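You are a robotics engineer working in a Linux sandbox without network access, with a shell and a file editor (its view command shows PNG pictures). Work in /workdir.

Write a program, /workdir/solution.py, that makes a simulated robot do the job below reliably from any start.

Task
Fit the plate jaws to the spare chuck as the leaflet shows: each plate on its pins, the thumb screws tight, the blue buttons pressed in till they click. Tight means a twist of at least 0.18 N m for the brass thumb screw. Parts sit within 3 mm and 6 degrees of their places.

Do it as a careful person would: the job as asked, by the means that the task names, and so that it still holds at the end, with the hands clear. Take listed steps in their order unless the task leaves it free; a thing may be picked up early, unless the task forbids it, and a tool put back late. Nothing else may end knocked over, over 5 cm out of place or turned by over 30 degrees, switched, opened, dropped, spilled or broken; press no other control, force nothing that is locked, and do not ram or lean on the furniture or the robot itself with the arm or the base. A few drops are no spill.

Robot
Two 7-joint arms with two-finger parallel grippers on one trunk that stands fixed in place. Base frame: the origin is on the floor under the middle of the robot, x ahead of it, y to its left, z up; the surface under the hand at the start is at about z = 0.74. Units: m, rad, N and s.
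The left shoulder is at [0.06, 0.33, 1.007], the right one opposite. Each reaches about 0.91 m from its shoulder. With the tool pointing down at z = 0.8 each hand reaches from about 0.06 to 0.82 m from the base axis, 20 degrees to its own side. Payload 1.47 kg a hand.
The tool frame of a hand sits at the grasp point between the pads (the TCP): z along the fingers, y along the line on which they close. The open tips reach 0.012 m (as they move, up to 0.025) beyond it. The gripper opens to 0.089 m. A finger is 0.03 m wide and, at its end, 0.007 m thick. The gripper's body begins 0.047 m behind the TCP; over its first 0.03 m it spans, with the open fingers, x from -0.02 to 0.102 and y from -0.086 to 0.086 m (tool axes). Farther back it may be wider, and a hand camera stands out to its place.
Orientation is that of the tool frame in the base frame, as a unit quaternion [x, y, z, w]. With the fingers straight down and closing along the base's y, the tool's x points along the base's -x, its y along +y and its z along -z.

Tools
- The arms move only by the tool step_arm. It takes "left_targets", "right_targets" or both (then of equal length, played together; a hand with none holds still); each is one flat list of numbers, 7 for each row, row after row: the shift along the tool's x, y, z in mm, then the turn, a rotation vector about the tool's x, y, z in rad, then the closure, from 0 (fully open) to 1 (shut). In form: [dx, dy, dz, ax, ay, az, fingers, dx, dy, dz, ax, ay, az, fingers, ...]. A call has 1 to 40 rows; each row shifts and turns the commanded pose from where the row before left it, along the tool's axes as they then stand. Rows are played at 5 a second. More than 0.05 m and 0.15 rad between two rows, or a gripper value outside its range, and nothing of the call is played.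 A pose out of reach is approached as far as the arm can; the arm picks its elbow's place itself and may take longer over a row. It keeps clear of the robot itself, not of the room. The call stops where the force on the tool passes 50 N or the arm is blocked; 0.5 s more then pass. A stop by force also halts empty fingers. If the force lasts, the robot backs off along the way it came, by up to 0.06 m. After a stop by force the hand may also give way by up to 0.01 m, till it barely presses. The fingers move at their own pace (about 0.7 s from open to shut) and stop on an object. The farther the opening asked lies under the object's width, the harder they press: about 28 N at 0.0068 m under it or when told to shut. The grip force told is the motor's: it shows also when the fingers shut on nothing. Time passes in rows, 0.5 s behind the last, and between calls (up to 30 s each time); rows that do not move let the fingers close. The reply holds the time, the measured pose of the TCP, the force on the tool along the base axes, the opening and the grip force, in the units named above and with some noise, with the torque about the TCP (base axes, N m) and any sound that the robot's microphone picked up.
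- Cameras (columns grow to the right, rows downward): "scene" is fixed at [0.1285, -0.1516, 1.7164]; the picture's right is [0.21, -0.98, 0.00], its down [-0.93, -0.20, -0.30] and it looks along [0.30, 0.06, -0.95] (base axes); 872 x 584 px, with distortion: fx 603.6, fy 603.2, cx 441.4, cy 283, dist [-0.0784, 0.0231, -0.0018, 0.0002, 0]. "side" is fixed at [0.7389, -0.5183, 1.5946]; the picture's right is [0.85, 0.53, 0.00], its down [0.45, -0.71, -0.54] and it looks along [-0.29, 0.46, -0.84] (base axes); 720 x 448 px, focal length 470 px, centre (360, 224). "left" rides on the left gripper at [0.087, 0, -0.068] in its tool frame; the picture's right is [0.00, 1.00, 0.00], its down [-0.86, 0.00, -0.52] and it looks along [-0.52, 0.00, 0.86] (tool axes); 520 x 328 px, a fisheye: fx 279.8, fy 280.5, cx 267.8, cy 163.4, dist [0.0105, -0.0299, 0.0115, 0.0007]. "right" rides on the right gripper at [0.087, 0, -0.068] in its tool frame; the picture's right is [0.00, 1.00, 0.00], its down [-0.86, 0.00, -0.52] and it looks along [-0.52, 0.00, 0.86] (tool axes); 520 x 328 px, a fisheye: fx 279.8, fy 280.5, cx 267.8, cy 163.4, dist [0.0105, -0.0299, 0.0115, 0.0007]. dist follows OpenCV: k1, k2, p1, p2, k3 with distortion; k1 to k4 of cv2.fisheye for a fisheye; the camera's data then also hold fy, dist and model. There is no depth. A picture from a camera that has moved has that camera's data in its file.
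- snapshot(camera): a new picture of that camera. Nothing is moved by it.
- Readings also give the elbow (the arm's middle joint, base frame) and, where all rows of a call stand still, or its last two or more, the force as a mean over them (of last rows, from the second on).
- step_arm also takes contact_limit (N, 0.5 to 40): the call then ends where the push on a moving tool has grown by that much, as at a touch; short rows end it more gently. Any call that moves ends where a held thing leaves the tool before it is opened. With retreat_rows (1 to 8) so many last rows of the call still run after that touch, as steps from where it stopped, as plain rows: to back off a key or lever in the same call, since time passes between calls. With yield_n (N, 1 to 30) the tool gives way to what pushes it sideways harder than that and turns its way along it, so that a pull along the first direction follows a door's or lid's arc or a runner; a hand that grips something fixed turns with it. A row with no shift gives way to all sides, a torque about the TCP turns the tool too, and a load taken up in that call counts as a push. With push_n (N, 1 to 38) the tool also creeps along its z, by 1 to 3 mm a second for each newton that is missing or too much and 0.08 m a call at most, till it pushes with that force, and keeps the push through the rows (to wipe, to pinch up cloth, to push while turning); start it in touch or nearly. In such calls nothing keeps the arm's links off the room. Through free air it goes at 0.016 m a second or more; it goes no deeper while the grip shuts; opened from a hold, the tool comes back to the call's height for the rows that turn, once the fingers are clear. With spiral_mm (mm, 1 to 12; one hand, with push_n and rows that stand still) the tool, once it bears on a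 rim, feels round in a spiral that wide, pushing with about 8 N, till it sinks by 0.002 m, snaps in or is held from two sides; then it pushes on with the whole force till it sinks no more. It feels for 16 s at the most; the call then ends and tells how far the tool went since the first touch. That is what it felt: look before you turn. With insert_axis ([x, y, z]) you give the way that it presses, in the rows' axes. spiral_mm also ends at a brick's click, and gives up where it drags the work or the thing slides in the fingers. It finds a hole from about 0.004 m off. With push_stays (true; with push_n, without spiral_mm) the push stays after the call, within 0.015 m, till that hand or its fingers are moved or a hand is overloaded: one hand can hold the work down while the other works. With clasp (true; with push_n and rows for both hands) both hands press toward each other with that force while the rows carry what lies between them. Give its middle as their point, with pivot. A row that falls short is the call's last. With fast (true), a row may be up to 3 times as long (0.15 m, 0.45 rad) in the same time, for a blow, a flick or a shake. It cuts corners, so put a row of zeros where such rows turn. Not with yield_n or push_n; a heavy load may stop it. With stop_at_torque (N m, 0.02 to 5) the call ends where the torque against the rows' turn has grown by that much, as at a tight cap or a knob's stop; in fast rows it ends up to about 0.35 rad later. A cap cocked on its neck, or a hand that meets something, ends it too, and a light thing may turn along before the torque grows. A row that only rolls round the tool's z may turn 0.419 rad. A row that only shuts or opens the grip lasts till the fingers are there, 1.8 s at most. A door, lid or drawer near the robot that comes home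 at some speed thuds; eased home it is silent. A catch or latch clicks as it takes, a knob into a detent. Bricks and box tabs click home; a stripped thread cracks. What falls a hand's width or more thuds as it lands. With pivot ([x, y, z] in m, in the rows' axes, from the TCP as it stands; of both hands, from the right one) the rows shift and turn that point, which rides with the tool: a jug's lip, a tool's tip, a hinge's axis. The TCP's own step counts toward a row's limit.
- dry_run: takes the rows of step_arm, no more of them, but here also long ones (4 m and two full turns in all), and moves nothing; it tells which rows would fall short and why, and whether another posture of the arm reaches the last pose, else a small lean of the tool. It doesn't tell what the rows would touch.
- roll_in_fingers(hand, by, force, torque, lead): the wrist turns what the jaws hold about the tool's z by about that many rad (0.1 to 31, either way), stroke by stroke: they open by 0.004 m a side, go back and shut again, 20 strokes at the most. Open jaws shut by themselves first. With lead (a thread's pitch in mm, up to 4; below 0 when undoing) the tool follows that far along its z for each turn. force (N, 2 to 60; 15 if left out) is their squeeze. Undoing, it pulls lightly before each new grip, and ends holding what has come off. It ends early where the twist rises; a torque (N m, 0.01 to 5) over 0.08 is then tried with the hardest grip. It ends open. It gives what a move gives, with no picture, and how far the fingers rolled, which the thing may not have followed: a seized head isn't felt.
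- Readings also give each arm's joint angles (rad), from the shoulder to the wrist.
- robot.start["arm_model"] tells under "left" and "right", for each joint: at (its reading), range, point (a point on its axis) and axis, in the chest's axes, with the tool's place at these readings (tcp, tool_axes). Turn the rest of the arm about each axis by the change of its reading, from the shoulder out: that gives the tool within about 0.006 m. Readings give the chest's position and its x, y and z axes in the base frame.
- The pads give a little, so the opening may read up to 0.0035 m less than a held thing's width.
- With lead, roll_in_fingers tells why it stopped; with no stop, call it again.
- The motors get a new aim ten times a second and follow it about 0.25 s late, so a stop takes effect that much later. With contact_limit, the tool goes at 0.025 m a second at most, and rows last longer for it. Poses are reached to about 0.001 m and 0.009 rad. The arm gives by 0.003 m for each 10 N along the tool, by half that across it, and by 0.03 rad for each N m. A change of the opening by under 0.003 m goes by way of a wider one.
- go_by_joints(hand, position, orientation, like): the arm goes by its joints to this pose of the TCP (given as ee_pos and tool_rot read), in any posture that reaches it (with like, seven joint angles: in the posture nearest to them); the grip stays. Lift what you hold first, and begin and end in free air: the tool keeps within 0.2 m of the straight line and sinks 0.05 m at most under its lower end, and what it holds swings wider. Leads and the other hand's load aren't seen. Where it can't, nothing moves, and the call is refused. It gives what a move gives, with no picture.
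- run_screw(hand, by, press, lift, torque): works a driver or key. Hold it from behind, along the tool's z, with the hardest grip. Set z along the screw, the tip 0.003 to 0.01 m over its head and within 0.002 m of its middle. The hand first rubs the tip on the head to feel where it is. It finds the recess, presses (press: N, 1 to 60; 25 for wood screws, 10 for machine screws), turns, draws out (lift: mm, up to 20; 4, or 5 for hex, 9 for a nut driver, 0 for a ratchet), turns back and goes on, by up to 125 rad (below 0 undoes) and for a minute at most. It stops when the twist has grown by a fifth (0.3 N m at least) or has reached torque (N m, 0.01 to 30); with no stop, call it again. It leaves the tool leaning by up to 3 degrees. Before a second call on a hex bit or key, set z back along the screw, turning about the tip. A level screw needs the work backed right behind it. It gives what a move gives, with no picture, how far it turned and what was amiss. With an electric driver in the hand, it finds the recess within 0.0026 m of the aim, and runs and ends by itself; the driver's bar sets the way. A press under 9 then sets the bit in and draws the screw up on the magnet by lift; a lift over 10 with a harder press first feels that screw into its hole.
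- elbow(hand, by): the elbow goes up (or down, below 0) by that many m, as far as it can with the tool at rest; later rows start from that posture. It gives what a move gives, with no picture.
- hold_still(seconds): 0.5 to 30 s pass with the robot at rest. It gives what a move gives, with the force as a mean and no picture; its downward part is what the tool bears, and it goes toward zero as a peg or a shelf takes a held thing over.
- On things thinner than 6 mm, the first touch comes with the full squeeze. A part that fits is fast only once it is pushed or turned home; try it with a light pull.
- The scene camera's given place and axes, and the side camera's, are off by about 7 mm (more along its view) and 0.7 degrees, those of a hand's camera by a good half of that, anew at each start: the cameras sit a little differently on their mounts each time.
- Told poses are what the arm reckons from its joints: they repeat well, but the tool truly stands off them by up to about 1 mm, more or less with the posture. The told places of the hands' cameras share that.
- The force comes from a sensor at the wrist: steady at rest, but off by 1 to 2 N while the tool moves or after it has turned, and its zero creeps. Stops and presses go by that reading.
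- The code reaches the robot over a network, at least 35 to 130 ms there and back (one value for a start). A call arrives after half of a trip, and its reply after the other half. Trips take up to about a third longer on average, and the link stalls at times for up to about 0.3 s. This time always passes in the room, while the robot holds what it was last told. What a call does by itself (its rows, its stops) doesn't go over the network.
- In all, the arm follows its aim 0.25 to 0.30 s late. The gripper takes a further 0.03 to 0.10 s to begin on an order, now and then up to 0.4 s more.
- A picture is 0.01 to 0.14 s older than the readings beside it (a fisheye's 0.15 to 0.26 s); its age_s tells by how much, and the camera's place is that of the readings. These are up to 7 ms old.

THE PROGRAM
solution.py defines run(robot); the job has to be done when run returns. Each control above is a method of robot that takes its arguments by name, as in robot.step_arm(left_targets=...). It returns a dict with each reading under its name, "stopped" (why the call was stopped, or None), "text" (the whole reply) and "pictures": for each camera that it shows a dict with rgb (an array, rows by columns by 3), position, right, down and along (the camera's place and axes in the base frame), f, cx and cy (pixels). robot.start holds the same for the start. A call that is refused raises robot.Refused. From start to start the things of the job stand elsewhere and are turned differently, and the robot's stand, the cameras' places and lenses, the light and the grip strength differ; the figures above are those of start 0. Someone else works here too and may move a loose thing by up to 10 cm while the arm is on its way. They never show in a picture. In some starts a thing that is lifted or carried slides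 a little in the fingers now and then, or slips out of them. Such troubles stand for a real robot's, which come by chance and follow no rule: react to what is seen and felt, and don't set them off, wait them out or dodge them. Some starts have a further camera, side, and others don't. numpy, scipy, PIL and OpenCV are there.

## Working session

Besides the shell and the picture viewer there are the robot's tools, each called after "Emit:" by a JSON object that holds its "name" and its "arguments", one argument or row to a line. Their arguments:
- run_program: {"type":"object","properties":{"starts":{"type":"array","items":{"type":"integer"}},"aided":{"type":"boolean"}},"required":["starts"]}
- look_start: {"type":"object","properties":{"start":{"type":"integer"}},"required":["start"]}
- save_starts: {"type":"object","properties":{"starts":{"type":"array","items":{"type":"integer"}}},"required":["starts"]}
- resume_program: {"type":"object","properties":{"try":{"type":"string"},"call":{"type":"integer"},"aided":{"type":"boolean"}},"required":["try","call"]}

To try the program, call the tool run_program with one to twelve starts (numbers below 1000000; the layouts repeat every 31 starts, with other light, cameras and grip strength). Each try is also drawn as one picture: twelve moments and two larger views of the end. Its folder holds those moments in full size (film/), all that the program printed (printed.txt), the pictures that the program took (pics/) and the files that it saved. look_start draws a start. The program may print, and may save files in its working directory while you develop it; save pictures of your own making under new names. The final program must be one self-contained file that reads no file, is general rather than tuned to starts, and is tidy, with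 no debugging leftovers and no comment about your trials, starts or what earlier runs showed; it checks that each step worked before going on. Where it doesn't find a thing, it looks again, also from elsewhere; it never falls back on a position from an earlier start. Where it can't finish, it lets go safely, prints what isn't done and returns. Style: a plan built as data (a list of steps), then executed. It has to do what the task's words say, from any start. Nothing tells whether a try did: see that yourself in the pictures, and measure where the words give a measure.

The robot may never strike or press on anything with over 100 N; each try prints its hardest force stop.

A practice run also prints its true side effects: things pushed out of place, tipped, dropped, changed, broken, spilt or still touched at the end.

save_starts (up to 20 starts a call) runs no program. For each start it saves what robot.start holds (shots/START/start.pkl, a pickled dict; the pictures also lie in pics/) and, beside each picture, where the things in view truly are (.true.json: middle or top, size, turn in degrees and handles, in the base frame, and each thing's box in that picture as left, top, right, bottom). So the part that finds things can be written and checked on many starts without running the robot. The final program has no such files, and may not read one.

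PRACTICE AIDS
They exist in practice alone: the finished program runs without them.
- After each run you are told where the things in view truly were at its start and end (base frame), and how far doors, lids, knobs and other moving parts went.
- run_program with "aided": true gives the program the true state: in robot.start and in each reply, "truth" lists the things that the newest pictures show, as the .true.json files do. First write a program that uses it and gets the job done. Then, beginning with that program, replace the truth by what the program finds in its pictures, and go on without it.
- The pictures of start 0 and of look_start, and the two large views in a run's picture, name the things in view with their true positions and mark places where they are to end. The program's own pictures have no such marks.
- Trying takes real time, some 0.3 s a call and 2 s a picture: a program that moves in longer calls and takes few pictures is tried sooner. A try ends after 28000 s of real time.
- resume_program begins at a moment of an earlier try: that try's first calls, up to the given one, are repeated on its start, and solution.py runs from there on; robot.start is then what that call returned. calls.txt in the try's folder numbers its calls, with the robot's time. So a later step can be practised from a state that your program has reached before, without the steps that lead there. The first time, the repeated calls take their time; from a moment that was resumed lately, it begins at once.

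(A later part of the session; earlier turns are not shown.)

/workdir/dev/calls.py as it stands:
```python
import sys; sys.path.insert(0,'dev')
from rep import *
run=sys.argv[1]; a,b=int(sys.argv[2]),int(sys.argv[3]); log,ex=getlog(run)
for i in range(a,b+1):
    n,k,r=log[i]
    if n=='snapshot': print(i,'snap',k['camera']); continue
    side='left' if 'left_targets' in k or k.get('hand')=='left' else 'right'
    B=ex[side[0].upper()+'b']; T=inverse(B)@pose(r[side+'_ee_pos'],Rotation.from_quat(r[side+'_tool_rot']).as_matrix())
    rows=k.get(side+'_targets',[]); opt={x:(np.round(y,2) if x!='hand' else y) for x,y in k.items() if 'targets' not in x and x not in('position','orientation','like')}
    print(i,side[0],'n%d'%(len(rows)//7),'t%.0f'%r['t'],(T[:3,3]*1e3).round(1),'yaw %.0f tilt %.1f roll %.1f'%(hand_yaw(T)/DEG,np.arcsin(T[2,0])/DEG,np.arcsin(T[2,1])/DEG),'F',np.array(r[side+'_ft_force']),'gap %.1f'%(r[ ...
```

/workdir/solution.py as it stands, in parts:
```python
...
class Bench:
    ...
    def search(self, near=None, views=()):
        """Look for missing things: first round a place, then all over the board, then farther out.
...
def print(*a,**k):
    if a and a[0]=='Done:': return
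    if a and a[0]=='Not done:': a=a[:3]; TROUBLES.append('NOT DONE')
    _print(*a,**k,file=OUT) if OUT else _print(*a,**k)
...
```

View /workdir/v/a.png

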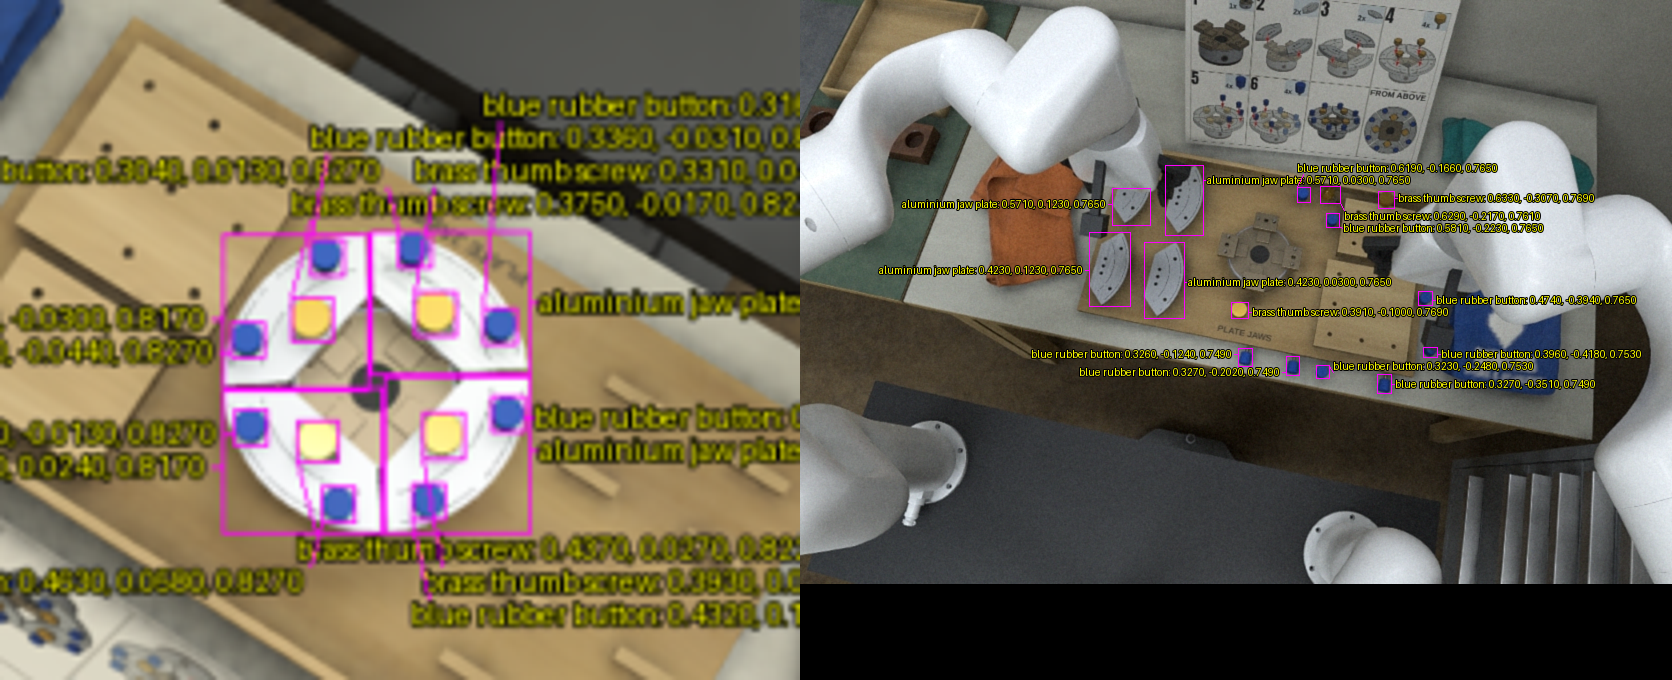

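```bash
cd /workdir; timeout 60 python dev/calls.py 042_start79 335 398 175
```

```text
335 snap right
336 r n11 t712 [  0.5 -52.8 113.3] yaw -173 tilt 0.2 roll -0.0 F [-0.3 -0.1  0.1] gap 35.0 {'contact_limit': np.int64(5)}  
337 r n1 t713 [  0.8 -53.6 113.2] yaw -173 tilt 0.2 roll -0.1 F [ 0.  -2.9  1.1] gap 25.8   
338 r n4 t714 [  0.7 -53.8 113.1] yaw 164 tilt 0.1 roll -0.1 F [ 0.9 -2.  -0.2] gap 25.8 {'stop_at_torque': np.float64(0.2)}  
339 r n6 t716 [ -0.  -54.2 112.8] yaw 44 tilt -0.0 roll -0.1 F [-0.3 -2.5 -1.1] gap 25.8   
340 r n9 t719 [  0.7 -53.6 113.6] yaw -173 tilt -0.2 roll -0.0 F [ 0.3 -2.  -0.1] gap 25.5   
341 r n4 t721 [  0.7 -53.8 113.6] yaw 164 tilt -0.2 roll 0.0 F [ 1.  -2.8 -0.2] gap 25.5 {'stop_at_torque': np.float64(0.2)}  
342 r n6 t722 [ -0.1 -54.3 113.1] yaw 44 tilt -0.1 roll 0.0 F [-0.8 -2.8  0. ] gap 25.5   
343 r n9 t726 [  0.2 -54.  113.6] yaw -173 tilt -0.2 roll -0.0 F [ 0.2 -2.   0.8] gap 25.8   
344 r n4 t727 [  0.2 -53.9 113.6] yaw 164 tilt -0.2 roll 0.0 F [-1.1 -4.1  0.9] gap 25.8 {'stop_at_torque': np.float64(0.2)}  
345 r n6 t729 [  0.3 -53.9 113.3] yaw 44 tilt -0.1 roll 0.1 F [-0.3 -3.7 -0.5] gap 25.8   
346 r n9 t732 [  0.6 -53.5 113.7] yaw -173 tilt -0.1 roll -0.1 F [ 0.  -2.8  1.8] gap 25.8   
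347 r n4 t734 [  0.5 -53.6 113.6] yaw 164 tilt -0.2 roll -0.1 F [ 1.2 -2.1 -0.2] gap 25.8 {'stop_at_torque': np.float64(0.2)}  
348 r n6 t736 [  0.4 -52.9 113.3] yaw 44 tilt -0.0 roll -0.1 F [ 0.6  1.1 -2. ] gap 25.8   
349 r n9 t739 [  0.4 -53.7 113.7] yaw -173 tilt -0.1 roll -0.1 F [ 0.6 -1.8  0.2] gap 25.5   
350 r n4 t740 [  0.4 -53.6 113.7] yaw -173 tilt -0.2 roll -0.3 F [-0.1 -0.5  0. ] gap 25.8 {'stop_at_torque': np.float64(0.2)} row 2 (right hand): the torque grew by the amount asked; the commanded pose is now the measured one 
351 r n5 t741 [ -2.2 -52.8 113. ] yaw 70 tilt -0.3 roll -0.0 F [-5.7  0.  -0.9] gap 25.8   
352 r n1 t743 [ -2.2 -52.7 113.1] yaw 70 tilt -0.3 roll -0.0 F [ 0.   0.9 -1.6] gap 35.0   
353 r n5 t744 [ -1.8 -53.2 162.7] yaw 70 tilt -0.3 roll -0.0 F [-0.3  0.9 -1.6] gap 35.0   
354 snap right
355 r n19 t749 [  1.6  54.2 163.5] yaw -164 tilt 0.1 roll 0.2 F [-0.1  0.   0.1] gap 35.0   
356 snap right
357 r n12 t752 [  1.7  54.3 113.2] yaw -165 tilt 0.1 roll -0.2 F [ 0.1 -0.1  0.2] gap 35.0 {'contact_limit': np.int64(5)}  
358 r n1 t753 [  1.6  54.5 113.3] yaw -165 tilt 0.1 roll -0.2 F [0.  0.6 0.3] gap 25.8   
359 r n4 t754 [  1.6  54.6 113.2] yaw 172 tilt 0.0 roll -0.2 F [ 0.1  0.7 -0.4] gap 25.8 {'stop_at_torque': np.float64(0.2)}  
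360 r n6 t756 [  2.   54.6 112.9] yaw 52 tilt 0.1 roll -0.1 F [ 2.3  1.7 -0.4] gap 25.8   
361 r n9 t760 [  1.2  54.4 112.9] yaw -164 tilt 0.1 roll -0.2 F [-1.3 -0.1  1.2] gap 25.5   
362 r n4 t761 [  1.2  54.6 112.9] yaw 172 tilt 0.0 roll -0.1 F [ 0.   0.8 -0.6] gap 25.5 {'stop_at_torque': np.float64(0.2)}  
363 r n6 t763 [  2.   55.1 112.4] yaw 52 tilt 0.3 roll -0.0 F [ 1.9  3.5 -2.2] gap 25.5   
364 r n9 t766 [  1.3  54.6 113.1] yaw -164 tilt 0.2 roll -0.1 F [ 0.2 -0.6  0.1] gap 25.5   
365 r n4 t767 [  1.3  54.8 113. ] yaw 173 tilt 0.1 roll -0.1 F [ 0.2  0.6 -0.4] gap 25.5 {'stop_at_torque': np.float64(0.2)}  
366 r n6 t769 [  2.   54.9 112.8] yaw 52 tilt 0.3 roll 0.1 F [ 2.  3. -2.] gap 25.5   
367 r n9 t772 [  1.5  54.5 113. ] yaw -164 tilt -0.3 roll -0.3 F [ 0.6 -0.3  0.4] gap 25.8   
368 r n4 t774 [  1.5  54.7 113. ] yaw 173 tilt -0.3 roll -0.2 F [ 0.6  0.1 -0.5] gap 25.8 {'stop_at_torque': np.float64(0.2)}  
369 r n6 t776 [  1.7  54.4 112.9] yaw 52 tilt 0.0 roll 0.1 F [ 2.8  3.  -2.2] gap 25.5   
370 r n9 t779 [  1.   54.3 112.5] yaw -164 tilt -0.3 roll -0.1 F [0.2 2.6 0.2] gap 25.8   
371 r n4 t780 [  0.7  54.4 112.5] yaw -177 tilt -0.1 roll 0.1 F [-0.1  1.4 -0.4] gap 25.5 {'stop_at_torque': np.float64(0.2)} row 3 (right hand): the torque grew by the amount asked; the commanded pose is now the measured one 
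372 r n5 t782 [  2.5  53.5 113.1] yaw 66 tilt 0.1 roll 0.1 F [ 3.3  1.2 -1.7] gap 25.5   
373 r n1 t783 [  0.6  54.6 112. ] yaw 66 tilt 0.1 roll 0.1 F [ 0.5  0.7 -2. ] gap 34.6   
374 r n5 t784 [ -0.   55.  162.1] yaw 66 tilt 0.1 roll 0.3 F [ 0.3  1.2 -1.7] gap 34.6   
375 snap right
376 r n19 t789 [ 53.6  -3.8 163.7] yaw -173 tilt 0.0 roll 0.2 F [-0.1  0.  -0.2] gap 34.6   
377 snap right
378 r n12 t792 [ 53.8  -4.1 113.3] yaw -173 tilt 0.0 roll 0.2 F [ 0.4 -0.1  0.1] gap 34.6 {'contact_limit': np.int64(5)}  
379 r n1 t793 [ 53.6  -3.6 113.6] yaw -173 tilt -0.2 roll -0.3 F [0.  0.7 0.2] gap 25.8   
380 r n4 t794 [ 53.7  -3.8 113.6] yaw 164 tilt -0.2 roll -0.2 F [ 0.1  0.4 -0.3] gap 25.8 {'stop_at_torque': np.float64(0.2)}  
381 r n6 t796 [ 53.1  -3.8 113.3] yaw 44 tilt -0.2 roll -0.0 F [-0.5  0.8  0.6] gap 25.8   
382 r n9 t800 [ 53.3  -3.7 113.7] yaw -173 tilt -0.1 roll -0.1 F [ 0.3  1.2 -0.3] gap 25.5   
383 r n4 t801 [ 53.3  -3.7 113.7] yaw 164 tilt -0.1 roll -0.1 F [ 0.3  0.4 -0.2] gap 25.5 {'stop_at_torque': np.float64(0.2)}  
384 r n6 t803 [ 53.3  -3.8 113.3] yaw 44 tilt 0.1 roll -0.0 F [-0.7  0.4  1. ] gap 25.5   
385 r n9 t806 [ 53.   -3.7 113.7] yaw -173 tilt -0.2 roll -0.3 F [-0.3  0.   0.6] gap 25.8   
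386 r n4 t807 [ 53.1  -3.7 113.6] yaw 164 tilt -0.2 roll -0.2 F [-0.7  2.5 -0.5] gap 25.8 {'stop_at_torque': np.float64(0.2)}  
387 r n6 t809 [ 53.5  -3.6 113.3] yaw 44 tilt -0.3 roll -0.1 F [-0.2  2.5 -1.7] gap 25.8   
388 r n9 t812 [ 53.6  -3.9 113.7] yaw -173 tilt -0.2 roll -0.1 F [-0.1  0.2  0. ] gap 25.5   
389 r n4 t814 [ 53.6  -4.  113.7] yaw 164 tilt -0.2 roll -0.1 F [ 0.1  0.5 -0.3] gap 25.5 {'stop_at_torque': np.float64(0.2)}  
390 r n6 t816 [ 53.2  -4.3 113.1] yaw 44 tilt -0.3 roll 0.3 F [ 0.5  1.2 -1.9] gap 25.8   
391 r n9 t819 [ 53.6  -4.2 113.5] yaw -173 tilt 0.1 roll -0.4 F [ 0.1 -0.2  0.1] gap 25.8   
392 r n4 t820 [ 54.   -4.5 113.2] yaw -176 tilt 0.0 roll -0.2 F [0.3 0.  0.1] gap 25.8 {'stop_at_torque': np.float64(0.2)} row 2 (right hand): the torque grew by the amount asked; the commanded pose is now the measured one 
393 r n5 t821 [ 53.8  -5.3 113.5] yaw 68 tilt -0.4 roll -0.2 F [-0.8 -1.5  0. ] gap 25.8   
394 r n1 t822 [ 53.8  -4.  113.4] yaw 67 tilt -0.4 roll -0.2 F [ 0.3  0.9 -2.1] gap 35.0   
395 r n5 t824 [ 53.5  -4.3 164. ] yaw 68 tilt -0.4 roll -0.2 F [ 0.3  1.1 -1.6] gap 35.0   
396 snap right
397 r n20 t829 [-53.8   9.7 163.4] yaw -162 tilt 0.1 roll -0.1 F [0.2 0.1 0. ] gap 35.0   
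398 snap right
```

```bash
cd /workdir; for r in runs/03[7-9]* runs/04*; do f=$(grep "grasp gap" $r/dev.txt | awk '{print $6}' | sort -n | tail -1); y=$(grep "chuck \[" $r/dev.txt | tail -1 | sed 's/.*chuck//'); echo "$f $y $(basename $r)"; done | sort -n
```

```text
21.5  [-1.31 -1.59] yaw -1.81 041_start78
21.7  [-0.19 -0.26] yaw -0.80 041_start55
22.3  [ 0.67 -0.39] yaw -1.04 037_start20
22.5  [0.52 1.06] yaw -5.52 038_start31
23.4  [ 0.42 -2.16] yaw -2.47 040_start43
24.5  [-1.06 -2.13] yaw -1.93 039_start60
24.5  [1.37 0.1 ] yaw -0.85 040_start66
25.6  [-0.62 -1.75] yaw -1.83 041_start53
27.0  [-0.02 -2.39] yaw -2.73 040_start32
27.5  [ 0.38 -0.39] yaw -1.81 042_start59
28.2  041_start48
28.2  [ 0.33 -1.15] yaw -1.42 042_start4
28.2  [-0.53 -1.72] yaw -1.21 042_start61
28.3  [ 0.5  -0.19] yaw -2.99 041_start54
28.3  [ 1.54 -0.38] yaw -2.54 038_start57
28.4  037_start0
28.4  [ 0.07 -0.24] yaw -8.03 037_start19
28.4  [ 0.12 -3.04] yaw -2.90 039_start56
28.4  [ 0.22 -0.  ] yaw 0.02 038_start37
28.4  [ 0.63 -0.08] yaw -2.72 037_start21
28.4  [ 1.05 -0.32] yaw -4.47 040_start33
28.4  [ 1.84 -0.59] yaw -1.59 038_start50
28.4  [ 2.26 -1.31] yaw -4.24 037_start8
28.5  [ 0.41 -3.03] yaw -1.80 040_start34
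28.5  [ 0.67 -2.01] yaw 0.04 039_start47
28.5  [-0.62 -1.03] yaw -6.25 039_start69
28.6  [ 0.94 -1.09] yaw -2.54 038_start41
28.6  [ 1.17 -1.64] yaw -4.06 039_start44
28.6  [-0.75 -2.97] yaw -1.38 042_start67
28.6  [-0.91 -3.53] yaw -6.44 039_start37
28.6  [1.87 0.4 ] yaw -1.22 037_start27
28.6  [2.33 0.67] yaw -0.01 040_start47
28.7  [ 1.51 -1.52] yaw -3.70 042_start46
28.8  [ 0.33 -0.69] yaw -2.41 041_start49
28.8  [ 1.97 -1.45] yaw -3.17 038_start40
28.8  [-0.97  0.26] yaw -9.73 042_start79
```

```bash
cd /workdir; cat runs/040_start66/printed.txt | tail -12; ls runs/040_start66; tail -3 runs/040_start66/calls.txt | cut -c1-300
```

```text
[93] stand awkward screws and buttons in the racks: the button does not show where it should be
[150] stand awkward screws and buttons in the racks: the right arm was stopped in row 9 (right hand): the held thing left the tool; the commanded pose is now the measured one
[172] stand awkward screws and buttons in the racks: the button does not show where it should be
[301] set a thumb screw into the right plate: the thing has slipped out of the fingers
[636] set button 1 into the near plate: the button does not show where it should be
[758] set a thumb screw into the right plate: something on the chuck is out of place
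STOPPED sim t 1521.6 cpu 104
calls 759 real 2436
calls.txt
dev.txt
film
film.png
log.pkl
pics
printed.txt
solution.py
756 1516.6 s snapshot
757 1521.6 s step_arm
758 1521.7 s snapshot
```

```bash
cd /workdir; sed -n 120,206p src/b_view.py; cat src/e_parts.py src/f_plates.py
```

```text
        terms = np.c_[ring, np.ones(len(ring))]
        radii = radius + np.linspace(-reach, reach, 33)
        for _ in range(3):
            pixels = self.project(centre + (ring @ R[:, :2].T)[:, None] * radii[:, None])
            if not self.inside(pixels, 1).all():
                return None
            gray = sample(self.gray, pixels)
            slope = cv2.GaussianBlur(np.gradient(gray, axis=1), (0, 0), 1.5, sigmaY=0.01)
            near = np.abs(np.arange(len(radii)) - slope.argmax(axis=1)[:, None]) < 9
            weight = np.clip(slope - 0.5 * slope.max(axis=1, keepdims=True), 0, None) * near
            edge = (weight * radii).sum(axis=1) / (weight.sum(axis=1) + 1e-9)
            trust = np.ones(len(ring))
            for _ in range(4):
                fit = np.linalg.lstsq(terms * trust[:, None], edge * trust, rcond=None)[0]
                miss = terms @ fit - edge
                trust = 1 / np.sqrt(1 + (miss / (0.15 * MM)) ** 2)
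            centre = centre + R[:, :2] @ fit[:2]
        pixel_size = np.linalg.norm(centre - self.eye) / self.focal[0]
        clean = (np.quantile(np.abs(miss), 0.7) < 0.12 * MM + 0.2 * pixel_size
                 and -0.4 * MM - 0.6 * pixel_size < fit[2] - radius < 0.4 * MM + 0.3 * pixel_size
                 and np.median(gray[:, 2] / (gray[:, -1] + 1)) < 0.85)
        return self.project(centre) if clean else None

    def match(self, holes, within, R=np.eye(3)):
        """The holes that show within this distance of their places, and their pixels."""
        kept, pixels = [], []
        for index, hole in enumerate(holes):
            centre, sight = hole[:3], hole[:3] - self.eye
            if -np.dot(unit(sight), R[:, 2]) < 0.45 or not self.inside(self.project(centre)):
                continue
            starts = [centre]
            if len(self.dots()):
                rays = self.ray(self.dots())
                places = self.eye + rays * (sight @ R[:, 2] / np.minimum(rays @ R[:, 2], -1e-3))[:, None]
                nearest = places[np.linalg.norm(places - centre, axis=1).argmin()]
                if np.linalg.norm(nearest - centre) < within:
                    starts.insert(0, nearest)
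            for start in starts:
                pixel = self.rim(start, hole[3], R)
                if pixel is not None and np.linalg.norm(np.cross(self.ray(pixel), sight)) < within:
                    kept.append(index)
                    pixels.append(pixel)
                    break
        return np.array(kept, int), np.array(pixels).reshape(-1, 2)


def sample(image, pixels):
    return map_coordinates(image, [pixels[..., 1], pixels[..., 0]], order=1, mode="nearest")


def nudge(x):
    """The small pose change given by a shift in mm and a rotation vector in mrad."""
    return pose(x[:3] * MM, turn(x[3:6] * 0.001))


def level_nudge(x):
    return pose([x[0] * MM, x[1] * MM, 0], turn(x[2] * 0.01 * UP))


def find_pattern(view, holes, turned, moved, parts=()):
    """Match holes to a picture's dots and parts to its patches: how many agree, and the level move that makes them agree."""
    best = (0, None)
    marks = [(hole[:3], view.dots()) for hole in holes] + [(part.centre, view.patches(part.kind)) for part in parts]
    marks = [(place, cKDTree(view.hit(pixels, place[2]))) for place, pixels in marks if len(pixels)]
    if len(marks) < 3:
        return best
    middle = np.mean([place for place, _ in marks], axis=0)
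    for yaw in sorted(np.arange(-turned, turned + 1, 2) * DEG, key=abs):
        spin = pose(middle, turn(yaw * UP)) @ pose(-middle)
        tries = np.vstack([seen.data - apply(spin, place) for place, seen in marks])
        tries = tries[np.abs(tries).max(axis=1) < moved] * [1, 1, 0]
        misses = np.transpose([seen.query(apply(spin, place) + tries)[0] for place, seen in marks])
        scores = np.clip(1.3 - misses / (8 * MM), 0, 1).sum(axis=1)
        if len(tries) and scores.max() > best[0] + 0.05 + 0.3 * abs(yaw):
            best = (scores.max(), shifted(spin, tries[scores.argmax()]))
    return best


def wood_hues(view):
    """The hues at places of the board that show in a picture."""
    places = np.array([[x, y, BOARD_TOP] for x, y in product(np.arange(-0.12, 0.15, 0.01), np.arange(-0.25, 0.11, 0.01))
                       if np.hypot(x, y) > 0.09])
    pixels = view.project(places)
    pixels = pixels[view.inside(pixels) & (sample(view.fingers(), pixels) == 0) & (sample(view.gray, pixels) < 200)]
    return np.array([sample(hue, pixels) for hue in view.hues()])


# ---------------------------------------------------------------- finding screws and buttons

OUTLINE_NORMALS = circle(48)[:25]
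SPOKES = 32


def off_outline(sections, centres, axes, eyes, rays):
    """By how much each ray passes outside the part's outline; poses along the first axis, rays along the second."""
    end_on = axes @ rays.T
    side_on = np.sqrt(np.maximum(1 - end_on ** 2, 1e-8))
    offsets = eyes - centres[:, None]
    offsets = offsets - (offsets * rays).sum(axis=-1, keepdims=True) * rays
    along = (offsets * axes[:, None]).sum(axis=-1) / side_on
    beside = np.sqrt(np.maximum((offsets ** 2).sum(axis=-1) - along ** 2, 0))
    cos, sin = OUTLINE_NORMALS.T
    lengthwise = side_on[..., None] * cos
    round_about = np.sqrt(1 - lengthwise ** 2)
    reach = along[..., None] * cos + beside[..., None] * sin
    return np.min([(reach - np.maximum(t0 * lengthwise + r0 * round_about, t1 * lengthwise + r1 * round_about)).max(axis=-1)
                   for t0, t1, r0, r1 in sections], axis=0)


def coloured(kind):
    """The sections that have the part's colour: all but the steel shank."""
    return kind.looks, *kind.sections[1:-1]


def outlines(kind):
    """The outlines that show as edges: of the coloured body, and of either face of the head."""
    t0, t1, r0, r1 = kind.looks
    return coloured(kind), [(t0, t0, r0, r0)], [(t1, t1, r1, r1)]


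def edges_in(view, part, which, within=None, held=False):
    """Edge points near one of the part's outlines, or else where its colour ends: eye, ray, weight, which."""
    kind, sections = part.kind, outlines(part.kind)[which]
    middle = part.at(sections[0][0]) if which else part.centre
    sight = middle - view.eye
    pixel_size = np.linalg.norm(sight) / view.focal[0]
    radii = np.arange(3 * MM, kind.radius + 9 * MM, pixel_size / 3)
    spokes = circle(SPOKES) @ across(unit(sight))
    points = middle + spokes[:, None] * radii[:, None]
    pixels = view.project(points)
    colours = cv2.remap(view.rgb.astype(np.float32), *pixels.astype(np.float32).transpose(2, 0, 1), cv2.INTER_CUBIC)
    steps = np.linalg.norm(cv2.GaussianBlur(np.gradient(colours, axis=1), (0, 0), 1.5, sigmaY=0.01), axis=2) * 3
    tint, index = sample(view.tint(kind), pixels), np.arange(len(radii))
    beyond = tint[:, np.minimum(index + 6, index[-1])]
    before = np.max([tint[:, np.maximum(index - back, 0)] for back in (3, 6, 9)], axis=0)
    likely = np.sqrt(steps) * (beyond if which else 1 - beyond)
    if within:
        rays = unit(points[:, ::6] - view.eye).reshape(-1, 3)
        off = off_outline(sections, part.centre[None], part.axis[None], view.eye, rays).reshape(len(spokes), -1)
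        off = np.array([np.interp(radii, radii[::6], row, right=1) for row in off])
        likely *= (0.4 + 0.6 * before) * np.exp(-0.5 * (off / within) ** 2)
    else:
        likely *= before
    likely[:, 1:-1] *= (steps[:, 1:-1] >= steps[:, :-2]) & (steps[:, 1:-1] >= steps[:, 2:])
    likely[:, [0, -1]] = 0
    rows, best = np.arange(len(spokes)), likely.argmax(axis=1)
    ends, pixels = points[rows, best], pixels[rows, best]
    keep = (likely[rows, best] > 1.1) & view.inside(pixels) & (held | (sample(view.fingers(), pixels) == 0))
    rays = unit(ends - view.eye)
    if which:
        keep &= off_outline(coloured(kind), part.centre[None], part.axis[None], view.eye, rays)[0] < -3 * pixel_size
    trust = ramp(likely[rows, best], 0, 3) / (0.2 * MM + 0.3 * pixel_size)
    return np.c_[np.tile(view.eye, (len(rays), 1)), rays, trust, np.full(len(rays), which)][keep]


def fit_outline(kind, centres, axes, edges, rounds=8, firm=(0.02, 0.02, 0.3)):
    """Fit several poses to the edges at once; firm holds them near their start (per mm aside and up, per rad)."""
    def moved(x):
        return centres + x[:, :3] * MM, unit(axes + (x[:, None, 3:] @ sideways)[:, 0] * 0.1)

    def misses(x):
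        poses = moved(x)
        return np.hstack([off_outline(sections, *poses, own[:, :3], own[:, 3:6]) * own[:, 6]
                          for sections, own in groups if len(own)])

    groups = [(sections, edges[edges[:, 7] == which]) for which, sections in enumerate(outlines(kind))]
    sideways, x = across(axes), np.zeros((len(axes), 5))
    stiffness = np.repeat([firm[0], firm[1], firm[2] * 0.1], [2, 1, 2]) ** 2
    for scale in np.geomspace(3, 1, rounds):
        miss = misses(x)
        J = np.stack([(misses(x + step) - miss) / 0.1 for step in 0.1 * np.eye(5)], axis=-1)
        weighted = np.swapaxes(J / (1 + (miss / scale) ** 2)[..., None], 1, 2)
        normal = weighted @ J + np.diag(stiffness + 0.3)
        x -= np.clip(np.linalg.solve(normal, weighted @ miss[..., None] + (stiffness * x)[..., None])[..., 0], -3, 3)
    return *moved(x), 1 / (1 + misses(x) ** 2)


def shank_shown(views, part):
    """How clearly a steel shank shows where this pose puts it, from 0 up."""
    t0, t1, radius, _ = part.kind.sections[-1]
    contrasts = []
    for view in views:
        line = np.array([part.at(t) for t in np.linspace(t0 + 2 * MM, t1 - MM, 6)])
        rays = unit(line - view.eye)
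        behind = rays[0] @ part.axis > 0
        shown = off_outline(coloured(part.kind), part.centre[None], part.axis[None], view.eye, rays)[0] > MM
        sideways = unit(np.cross(rays, part.axis))
        pixels = view.project(line[:, None] + sideways[:, None] * (np.array([-2, -0.6, 0, 0.6, 2]) * radius)[:, None])
        keep = (shown | ~behind) & view.inside(pixels).all(axis=1) & (sample(view.fingers(), pixels).max(axis=1) == 0)
        colours = np.stack([np.log(sample(view.gray, pixels) + 10), *(2 * sample(hue, pixels) for hue in view.hues())], -1)
        steps = np.linalg.norm(colours[:, 1:4, None] - colours[:, None, [0, 4]], axis=-1).min(axis=2).max(axis=1)
        contrasts += list((np.minimum(steps, 0.6) - sample(view.tint(part.kind), pixels[:, 2]) * 0.3 - 0.2)[keep])
    return np.sum(contrasts) / (len(contrasts) + 6)


def is_in_hole(part, ground):
    return part.lean < 25 * DEG and np.linalg.norm(ground.holes[:, :2] - part.at(part.kind.tip)[:2], axis=1).min() < 4 * MM


def is_perched(part, ground):
    """Whether an upright part hangs by its head on an edge; from there it may topple by itself and roll away."""
    tip = part.at(part.kind.tip)
    return part.lean < 20 * DEG and not is_in_hole(part, ground) and tip[2] > ground.height(tip) + 3 * MM


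def rest_gap(part, ground):
    """How far the part floats over what it rests on; below 0, how far it sinks in."""
    rings = part.slices(5)
    points = (rings[:-1] if is_in_hole(part, ground) else rings).reshape(-1, 3)
    gaps = points[:, 2:] - ground.height(points[:, None, :2] + circle(8) * 3 * MM)
    return float(np.clip(0, gaps.min(), gaps.max(axis=1).min()))


def refine(views, part, held=False, **options):
    """Fit a pose to the edges near its outlines; gives the part and the share of its outline that edges bear out."""
    for within in (2.5 * MM, 1.5 * MM):
        edges = np.vstack([edges_in(view, part, which, within, held) for view in views
                           for which in (0, 1 if (part.centre - view.eye) @ part.axis > 0 else 2)])
        if len(edges) < 12:
            return part, 0.0
        edges = edges[np.argsort(edges[:, 7], kind="stable")]
        centres, axes, agreement = fit_outline(part.kind, part.centre[None], part.axis[None], edges, 5, **options)
        part = Part(part.kind, centres[0], axes[0])
    return part, agreement[0] @ np.where(edges[:, 7] == 0, 1, 0.4) / (SPOKES * len(views))


def fit_part(views, kind, centre, ground):
    """The pose that best explains the colour patch at this place, and how well it does."""
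    rough = Part(kind, centre, -UP)
    edges = np.vstack([edges_in(view, rough, 0) for view in views])
    if len(edges) < 24:
        return rough, 0.0
    axes = unit(np.vstack([-UP, np.c_[circle(5), -np.ones(5)], np.c_[circle(8)[:4], np.zeros(4)]]))
    centres, axes, agreement = fit_outline(kind, np.tile(centre, (len(axes), 1)), axes, edges[::1 + len(edges) // 130])
    order, starts = np.argsort(-agreement.mean(axis=1)), []
    for k in order:
        if (agreement[k].mean() > agreement[order[0]].mean() - 0.12 and len(starts) < 2
                and all(abs(axes[k] @ other.axis) < 0.96 for other in starts)):
            starts.append(Part(kind, centres[k], axes[k]))
    fits = [(*refine(views, Part(kind, start.centre, sense * start.axis)), 0) for start in starts for sense in (1, -1)]
    fits += [(*refine(views, Part(kind, starts[0].centre, axis), firm=(0.02, 0.02, 1000)), 0.04) for axis in (UP, -UP)]

    def merit(fit):
        part, share, bonus = fit
        floating = np.clip(abs(rest_gap(part, ground)) - 1.5 * MM, 0, 6 * MM)
        return share + bonus + 0.5 * shank_shown(views, part) - 40 * floating

    return max(fits, key=merit)[:2]


def showing(views, part, ground):
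    """The views that have a free sight of the part's head."""
    def free(view):
        pixel = view.project(part.centre)
        sight = part.centre + np.linspace(15 * MM, 120 * MM, 22)[:, None] * unit(view.eye - part.centre)
        return (view.inside(pixel, 8) and sample(view.fingers(), pixel[None])[0] == 0
                and np.all(sight[:, 2] > ground.height(sight)))

    return [view for view in views if free(view)]


def borne_out(view, part, within=3 * MM):
    """The part as this view shows it, if it is still about where it was; else None."""
    seen, share = refine([view], part, firm=(0.1, 5, 8))
    clear = share > (0.6 if np.linalg.norm(view.eye - part.centre) < 0.17 else 0.4)
    return seen if clear and part.is_like(seen, within) else None


def find_parts(views, kind, ground, places, known):
    """The parts of this kind, other than the known ones, that two or more views show near these places."""
    def explain(part):
        for view, row in zip(views, votes):
            sight = part.centre - view.eye
            row[np.linalg.norm(np.cross(unit(places - view.eye), sight), axis=1) < kind.radius + 4 * MM] = 0

    votes = np.array([view.votes(kind, places) for view in views])
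    keep = votes.sum(axis=0) > 0.9
    votes, places, found = votes[:, keep], places[keep], []
    for part in known:
        explain(part)
    while votes.size and votes.sum(axis=0).max() > 0.9:
        best = votes.sum(axis=0).argmax()
        rough = Part(kind, places[best], -UP)
        voters = [view for view, vote in zip(views, votes[:, best]) if vote > 0.25]
        dazzled = [view for view in showing(views, rough, ground)
                   if view not in voters and sample(view.gray, view.project(rough.centre[None]))[0] > 205]
        part, share = fit_part(voters + dazzled, kind, rough.centre, ground) if len(voters) > 1 else (rough, 0)
        good = share + 0.25 * np.sort(votes[:, best])[-3:].mean() > 0.62 and abs(rest_gap(part, ground)) < 8 * MM
        votes[:, np.linalg.norm(places - rough.centre, axis=1) < 12 * MM] = 0
        if good and all(np.linalg.norm(part.centre - other.centre) > 15 * MM for other in known + found):
            part.axis = next((axis for axis in (UP, -UP) if angle_between(part.axis, axis) < 4 * DEG), part.axis)
            found.append(part)
            explain(part)
    return found


def places_over(ground, low, high):
    """Places on a grid between two corners where the middle of a head could be."""
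    grid = np.stack(np.meshgrid(*(np.arange(a, b, 4 * MM) for a, b in zip(low, high))), axis=-1).reshape(-1, 2)
    return np.vstack([np.c_[grid, ground.height(grid) + lift] for lift in np.arange(6, 36, 5.5) * MM])


# ---------------------------------------------------------------- finding plates

def fit_plate(views, guess, within=4 * MM, firm=0.0):
    """The pose of the plate whose holes show near this guess, or None; firm holds its height and tilt."""
    for within in (within, 1.5 * MM):
        matches = [(view, *view.match(holes_of(guess), within, guess[:3, :3])) for view in views]
        matches = [match for match in matches if len(match[1]) >= 2]
        shown = {hole for _, kept, _ in matches for hole in kept}
        if len(shown) < 3 or not shown & {3, 4}:
            return None

        def misses(x):
            holes = holes_of(guess @ nudge(x))[:, :3]
            return np.concatenate([(view.project(holes[kept]) - pixels).ravel() for view, kept, pixels in matches]
                                  + [x[2:5] * (firm + np.array([0, 0.01, 0.01]))])

        fit = least_squares(misses, np.zeros(6), loss="soft_l1", f_scale=0.3)
        guess = guess @ nudge(fit.x)
    return guess if np.quantile(np.abs(fit.fun), 0.7) < 1.0 else None


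def plate_guesses(view):
    """Level poses that put a plate's holes on dots of the picture."""
    guesses = []
    for height in in_mm(12, 22, 30, 42, 60, 82):
        dots = view.hit(view.dots(), height)
        tree = cKDTree(dots)
        for i, j in tree.query_pairs(29 * MM):
            middle, along = (dots[i] + dots[j]) / 2, dots[j] - dots[i]
            if np.linalg.norm(along) > 22 * MM and tree.query(middle)[0] < 2 * MM:
                for side in (-1, 1):
                    guess = pose(middle, turn((np.arctan2(along[1], along[0]) + side * np.pi / 2) * UP))
                    misses = tree.query(holes_of(guess)[:, :3])[0]
                    if misses[3:].min() < 7 * MM:
                        guesses.append((np.minimum(misses, 7 * MM).sum(), guess, view))
    return guesses


def find_plates(views, ground):
    found = []
    for _, guess, view in sorted((guess for view in views for guess in plate_guesses(view)), key=lambda g: g[0]):
        sight = unit(guess[:3, 3] - view.eye)
        if all(np.linalg.norm(np.cross(sight, plate[:3, 3] - view.eye)) > 15 * MM for plate in found):
            plate = fit_plate([view], guess, 7 * MM)
            if plate is not None and plate[2, 2] > 0.7 and -10 * MM < plate[2, 3] < 120 * MM:
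                better = fit_plate(views, plate, 5 * MM)
                plate = plate if better is None else better
                if np.quantile(apply(plate, PLATE_OUTLINE)[:, 2] - ground.height(apply(plate, PLATE_OUTLINE)), 0.15) > 3 * MM:
                    found.append(plate)
    return found


def shows_top(view, plate):
    """Whether this face of a plate has the two dark grooves; its underside has none."""
    angles, aside = np.linspace(-35, 35, 30)[:, None] * DEG, np.linspace(-3, 3, 25) * MM
    depths = []
    for radii in np.add.outer(PLATE_GROOVES, aside):
        points = np.stack(np.broadcast_arrays(radii * np.cos(angles) - JAW_RADIUS, radii * np.sin(angles), 0), axis=-1)
        pixels = view.project(apply(plate, points))
        gray = sample(view.gray, pixels)[view.inside(pixels).all(axis=1) & (sample(view.fingers(), pixels).max(axis=1) == 0)]
        depths += list(1 - gray[:, 8:17].min(axis=1) / (np.minimum(gray[:, :6].max(axis=1), gray[:, -6:].max(axis=1)) + 1))
    return np.median(depths or 0) > 0.055


def register(view, holes):
    """Correct a view's poses by the known holes that it shows; gives how many those are."""
    for within in (3 * MM, 1.5 * MM):
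        kept, pixels = view.match(holes, within)
        if len(kept) < 2:
            return 0

        def change(x):
            about = pose(view.tool[:3, 3])
            return about @ nudge(x) @ inverse(about)

        def misses(x):
            return np.r_[(view.project(holes[kept, :3], change(x) @ view.camera) - pixels).ravel(), x[:3] * 0.15, x[3:] * 0.06]

        correction = change(least_squares(misses, np.zeros(6), loss="soft_l1", f_scale=0.3).x)
        view.camera, view.tool = correction @ view.camera, correction @ view.tool
    return len(kept)
```

```bash
cd /workdir; cat build.sh; ./build.sh; cat > dev/lint.py <<'E'
import ast,re,sys,builtins,collections
src=open('/workdir/solution.py').read(); tree=ast.parse(src)
words=collections.Counter()
for n in ast.walk(tree):
    if isinstance(n,ast.Name) and isinstance(n.ctx,ast.Load): words[n.id]+=1
    if isinstance(n,ast.Attribute) and isinstance(n.ctx,ast.Load): words[n.attr]+=1
for n in ast.walk(tree):
    if isinstance(n,(ast.FunctionDef,ast.ClassDef)) and not words[n.name] and not n.name.startswith('__'): print('unused def',n.name)
    if isinstance(n,(ast.Import,ast.ImportFrom)):
        for a in n.names:
            if not words[a.asname or a.name]: print('unused import',a.name)
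    if isinstance(n,ast.Attribute) and isinstance(n.ctx,ast.Store) and not words[n.attr]: print('unused attr',n.attr)
    if isinstance(n,ast.FunctionDef):
        loads={m.id for m in ast.walk(n) if isinstance(m,ast.Name) and isinstance(m.ctx,ast.Load)}
        for m in ast.walk(n):
            if isinstance(m,ast.Name) and isinstance(m.ctx,ast.Store) and m.id not in loads and m.id!='_': print('unused local',n.name,m.id)
        for a in n.args.args:
            if a.arg not in loads and a.arg!='self': print('unused arg',n.name,a.arg)
for n in tree.body:
    if isinstance(n,ast.Assign):
        for m in ast.walk(n.targets[0]):
            if isinstance(m,ast.Name) and not words[m.id]: print('unused global',m.id)
L=src.split('\n'); print(len(L),'lines;',collections.Counter(min(len(l)//5*5,140) for l in L if len(l)>120))
print([w for w in re.findall(r'#.*|""".*',src) if re.search(r'\b(start \d|run \d|trial|earlier|debug|TODO|layout)',w)])
E
timeout 60 python dev/lint.py
```

```text
#!/bin/bash
cd /workdir; cat src/*.py "$@" > solution.py; cat src/*.py > dev/lib.py
unused def run
unused attr limits
2332 lines; Counter({120: 21, 125: 21, 130: 7, 135: 1})
['"""Turn a screw until it resists a slow trial turn with the full twist, then finish with a brisk turn."""']
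```

```bash
cd /workdir; awk 'length>120{print FILENAME":"FNR": "$0}' src/*.py; grep -n "register(\|\.force\b\|\.limits" src/*.py
```

```text
src/a_head.py:241: FINGER = np.array([[0, 15.4, 7], [8, 15.4, 7], [14, 16, 13], [34, 16, 13], [42, 20, 20], [57, 20, 35], [80, 20, 50]]) * MM
src/b_view.py:180:     """Match holes to a picture's dots and parts to its patches: how many agree, and the level move that makes them agree."""
src/c_arm.py:100:         """The pose through which the hand comes to this one: not steep, not stretched, and with x no less than nearest."""
src/c_arm.py:115:         ball = unit(np.array([[0, 0, -1], *np.c_[circle(8), -np.ones(8)], *np.c_[circle(8), np.zeros(8)]])) * FOREARM_RADIUS
src/c_arm.py:122:                    & (np.sum(poses[..., :3, :3] * T[:3, :3], axis=(-1, -2)) > 1 + 2 * np.cos(18 * DEG)) for T in self.failed)
src/d_terrain.py:56:         return points[:, 2].min() < CHUCK_TOP - 10 * MM and self.height(points[:, None, :2] + circle(8) * 3 * MM).max() > 70 * MM
src/d_terrain.py:61:             discs = [cv2.getStructuringElement(cv2.MORPH_ELLIPSE, (2 * round(margin / MM) + 1,) * 2) for margin in self.MARGINS]
src/e_parts.py:19:     return np.min([(reach - np.maximum(t0 * lengthwise + r0 * round_about, t1 * lengthwise + r1 * round_about)).max(axis=-1)
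src/e_parts.py:103:         colours = np.stack([np.log(sample(view.gray, pixels) + 10), *(2 * sample(hue, pixels) for hue in view.hues())], -1)
src/e_parts.py:110:     return part.lean < 25 * DEG and np.linalg.norm(ground.holes[:, :2] - part.at(part.kind.tip)[:2], axis=1).min() < 4 * MM
src/f_plates.py:48:                 if np.quantile(apply(plate, PLATE_OUTLINE)[:, 2] - ground.height(apply(plate, PLATE_OUTLINE)), 0.15) > 3 * MM:
src/f_plates.py:60:         gray = sample(view.gray, pixels)[view.inside(pixels).all(axis=1) & (sample(view.fingers(), pixels).max(axis=1) == 0)]
src/f_plates.py:61:         depths += list(1 - gray[:, 8:17].min(axis=1) / (np.minimum(gray[:, :6].max(axis=1), gray[:, -6:].max(axis=1)) + 1))
src/f_plates.py:77:             return np.r_[(view.project(holes[kept, :3], change(x) @ view.camera) - pixels).ravel(), x[:3] * 0.15, x[3:] * 0.06]
src/g_grips.py:86:     """A part is held across its head; in tight places also a little askew, across its shank or by the faces of its head."""
src/g_grips.py:91:     return (head, *(replace(head, axes=unit(bent + [0, askew, 0]), firmness=head.firmness - 1) for askew in (-0.17, 0.17)),
src/g_grips.py:185:         holes = sorted((hole for hole in holes if not crowding(hole, 18 * MM)), key=lambda hole: crowding(hole, 70 * MM))
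src/g_grips.py:267:     """Level shifts of a plate that run into nothing on the floor, the best first; each with whether a grip fits after it."""
src/h_bench.py:7: SURVEYS = {"right": ((20, -230, 90, 25, 270), (-70, -200, 90, 10, 230), (110, -200, 90, 10, 230), (20, -20, 90, 25, 280),
src/h_bench.py:8:                      (90, -110, 0, 20, 270), (-60, -110, 0, 20, 270), (100, -10, -90, 10, 260), (-70, -10, -90, 10, 260),
src/h_bench.py:12: OUTSKIRTS = {"right": ((-70, -360, 90, 20, 280), (150, -340, 90, 20, 280), (170, -180, 0, 35, 290), (-150, -150, 0, 15, 260),
src/h_bench.py:65:         self.parts, self.plates = ([other for other in things if other is not thing] for things in (self.parts, self.plates))
src/h_bench.py:94:         """Go up, over and down, at the lowest level where the hand and its load clear everything; a load stays over the table."""
src/h_bench.py:144:         for x, y in ((-0.05, -0.3), (-0.05, -0.15), (-0.17, -0.3), (0.05, -0.3), (-0.05, -0.4), (-0.05, 0.0), (None, None)):
src/h_bench.py:170:         taken = np.vstack([apply(self.chuck, JAW_HOLES[:, :3]) - 3 * MM * UP, *(self.seat(jaw)[:3, 3] for jaw in self.seated)])
src/h_bench.py:175:                 self.plates = [plate] + [old for old in self.plates if np.linalg.norm(old[:3, 3] - plate[:3, 3]) > 30 * MM]
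src/h_bench.py:211:         """A part as a hovering hand's view shows it. If that view does not, the hand looks from other sides and comes back."""
src/h_bench.py:225:         """The chuck stands loose: bring its pose up to date by its open holes; to find it afresh, also by the fitted parts."""
src/h_bench.py:232:         marks += [(part.centre, view.project(seen.centre), 0.3) for part in parts if (seen := borne_out(view, part.moved(change)))]
src/h_bench.py:250:         return np.linalg.norm(off[:3, 3]) < 3.3 * MM and np.all(np.abs(turn_vector(off[:3, :3]) / DEG - [0, 3.3, 0]) < (3, 6.5, 3))
src/i_skills.py:4: # Where to try for a hole or for the pins, in a plate's frame; a miss towards the chuck's middle is the more harmless one.
src/i_skills.py:117:         """How the part lies in the fingers. One picture tells little of its distance, or of the lean of a round button."""
src/i_skills.py:125:         """By sight: the part in the tool's frame, and the tool's pose that stands its tip on the mouth of the target's hole."""
src/i_skills.py:193:         """Stand in the racks all parts that are perched, or could not be taken straight to a socket once the plates are on."""
src/i_skills.py:274:         """Press on the buttons, the newest first, until all have clicked. Held in the fingers, one could be levered out."""
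src/i_skills.py:289:         arm, start = self.reaching(self.fitted(socket, SCREWED_HOME).at(4.5 * MM - tip_reach(2 * SCREW.radius)), STROKE / 2)
src/i_skills.py:332:         """The arm, plate and grip with the most room, of those that can go on to the seat, or else to a rest; or None."""
src/i_skills.py:336:             rooms = room_score(terrain.clearance(shifted(plate @ grips, MM * UP), hand_points(PLATE_WIDTH, PLATE_OPENING)[1]))
src/i_skills.py:373:         """Where the left hand can hold a plate's end up to the right one: its pose, and the other's before and in the roll."""
src/i_skills.py:377:         steps = np.array([pinch @ pose(-HOVER * UP), *(pinch @ pose(R=turn(angle * UP)) for angle in np.linspace(0, -np.pi, 13))])
src/i_skills.py:381:                     and self.left.can_work_at(T, terrain) and all(self.right.can_work_at(step, terrain) for step in T @ steps)):
src/i_skills.py:412:             rooms = np.min([terrain.clearance(shifted(presses, share * shift + 5 * MM * UP), body) for share in (0, 0.5, 1)], axis=0)
src/i_skills.py:435:         for jaw in sorted(self.seated, key=lambda jaw: np.linalg.norm(self.seat(jaw)[:3, 3] - middle_of(plate) - [0, 0.03, 0])):
src/i_skills.py:447:         """The plates nearest to the chuck, as there is ever less room beside it: any that fell, else those of the first row."""
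src/i_skills.py:451:             if plates := [plate for plate in self.plates if np.linalg.norm((middle_of(plate) - self.chuck[:3, 3])[:2]) < reach]:
src/i_skills.py:477:         """Carry the held plate low to the chuck's side, so that it passes over no other plate, and set it on its pins."""
src/i_skills.py:494:         """Line the held plate up by sight and lower it, until it goes down over its pins; gives the tool's pose there."""
src/j_plan.py:23:         return Step(f"set a plate on the pins of the {jaw} jaw", partial(fitter.fit_jaw_plate, jaw), lambda: jaw in fitter.seated)
src/j_plan.py:26:         return Step(f"{name} the {socket.jaw} plate", partial(action, socket), lambda: fitter.depths.get(socket, 0) >= depth, tries)
src/j_plan.py:31:                 Step(f"press {name} of the {socket.jaw} plate till it clicks", fitter.press_home, lambda: fitter.clicks() >= count, 4))
src/c_arm.py:11:        self.at, self.limits = np.array(model["at"]), np.array(model["range"])
src/f_plates.py:65:def register(view, holes):
src/h_bench.py:204:                register(view, np.vstack([RACK_HOLES, self.chuck_holes()]))
src/h_bench.py:245:        register(view, self.chuck_holes())
src/i_skills.py:498:            register(view, self.chuck_holes())
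```

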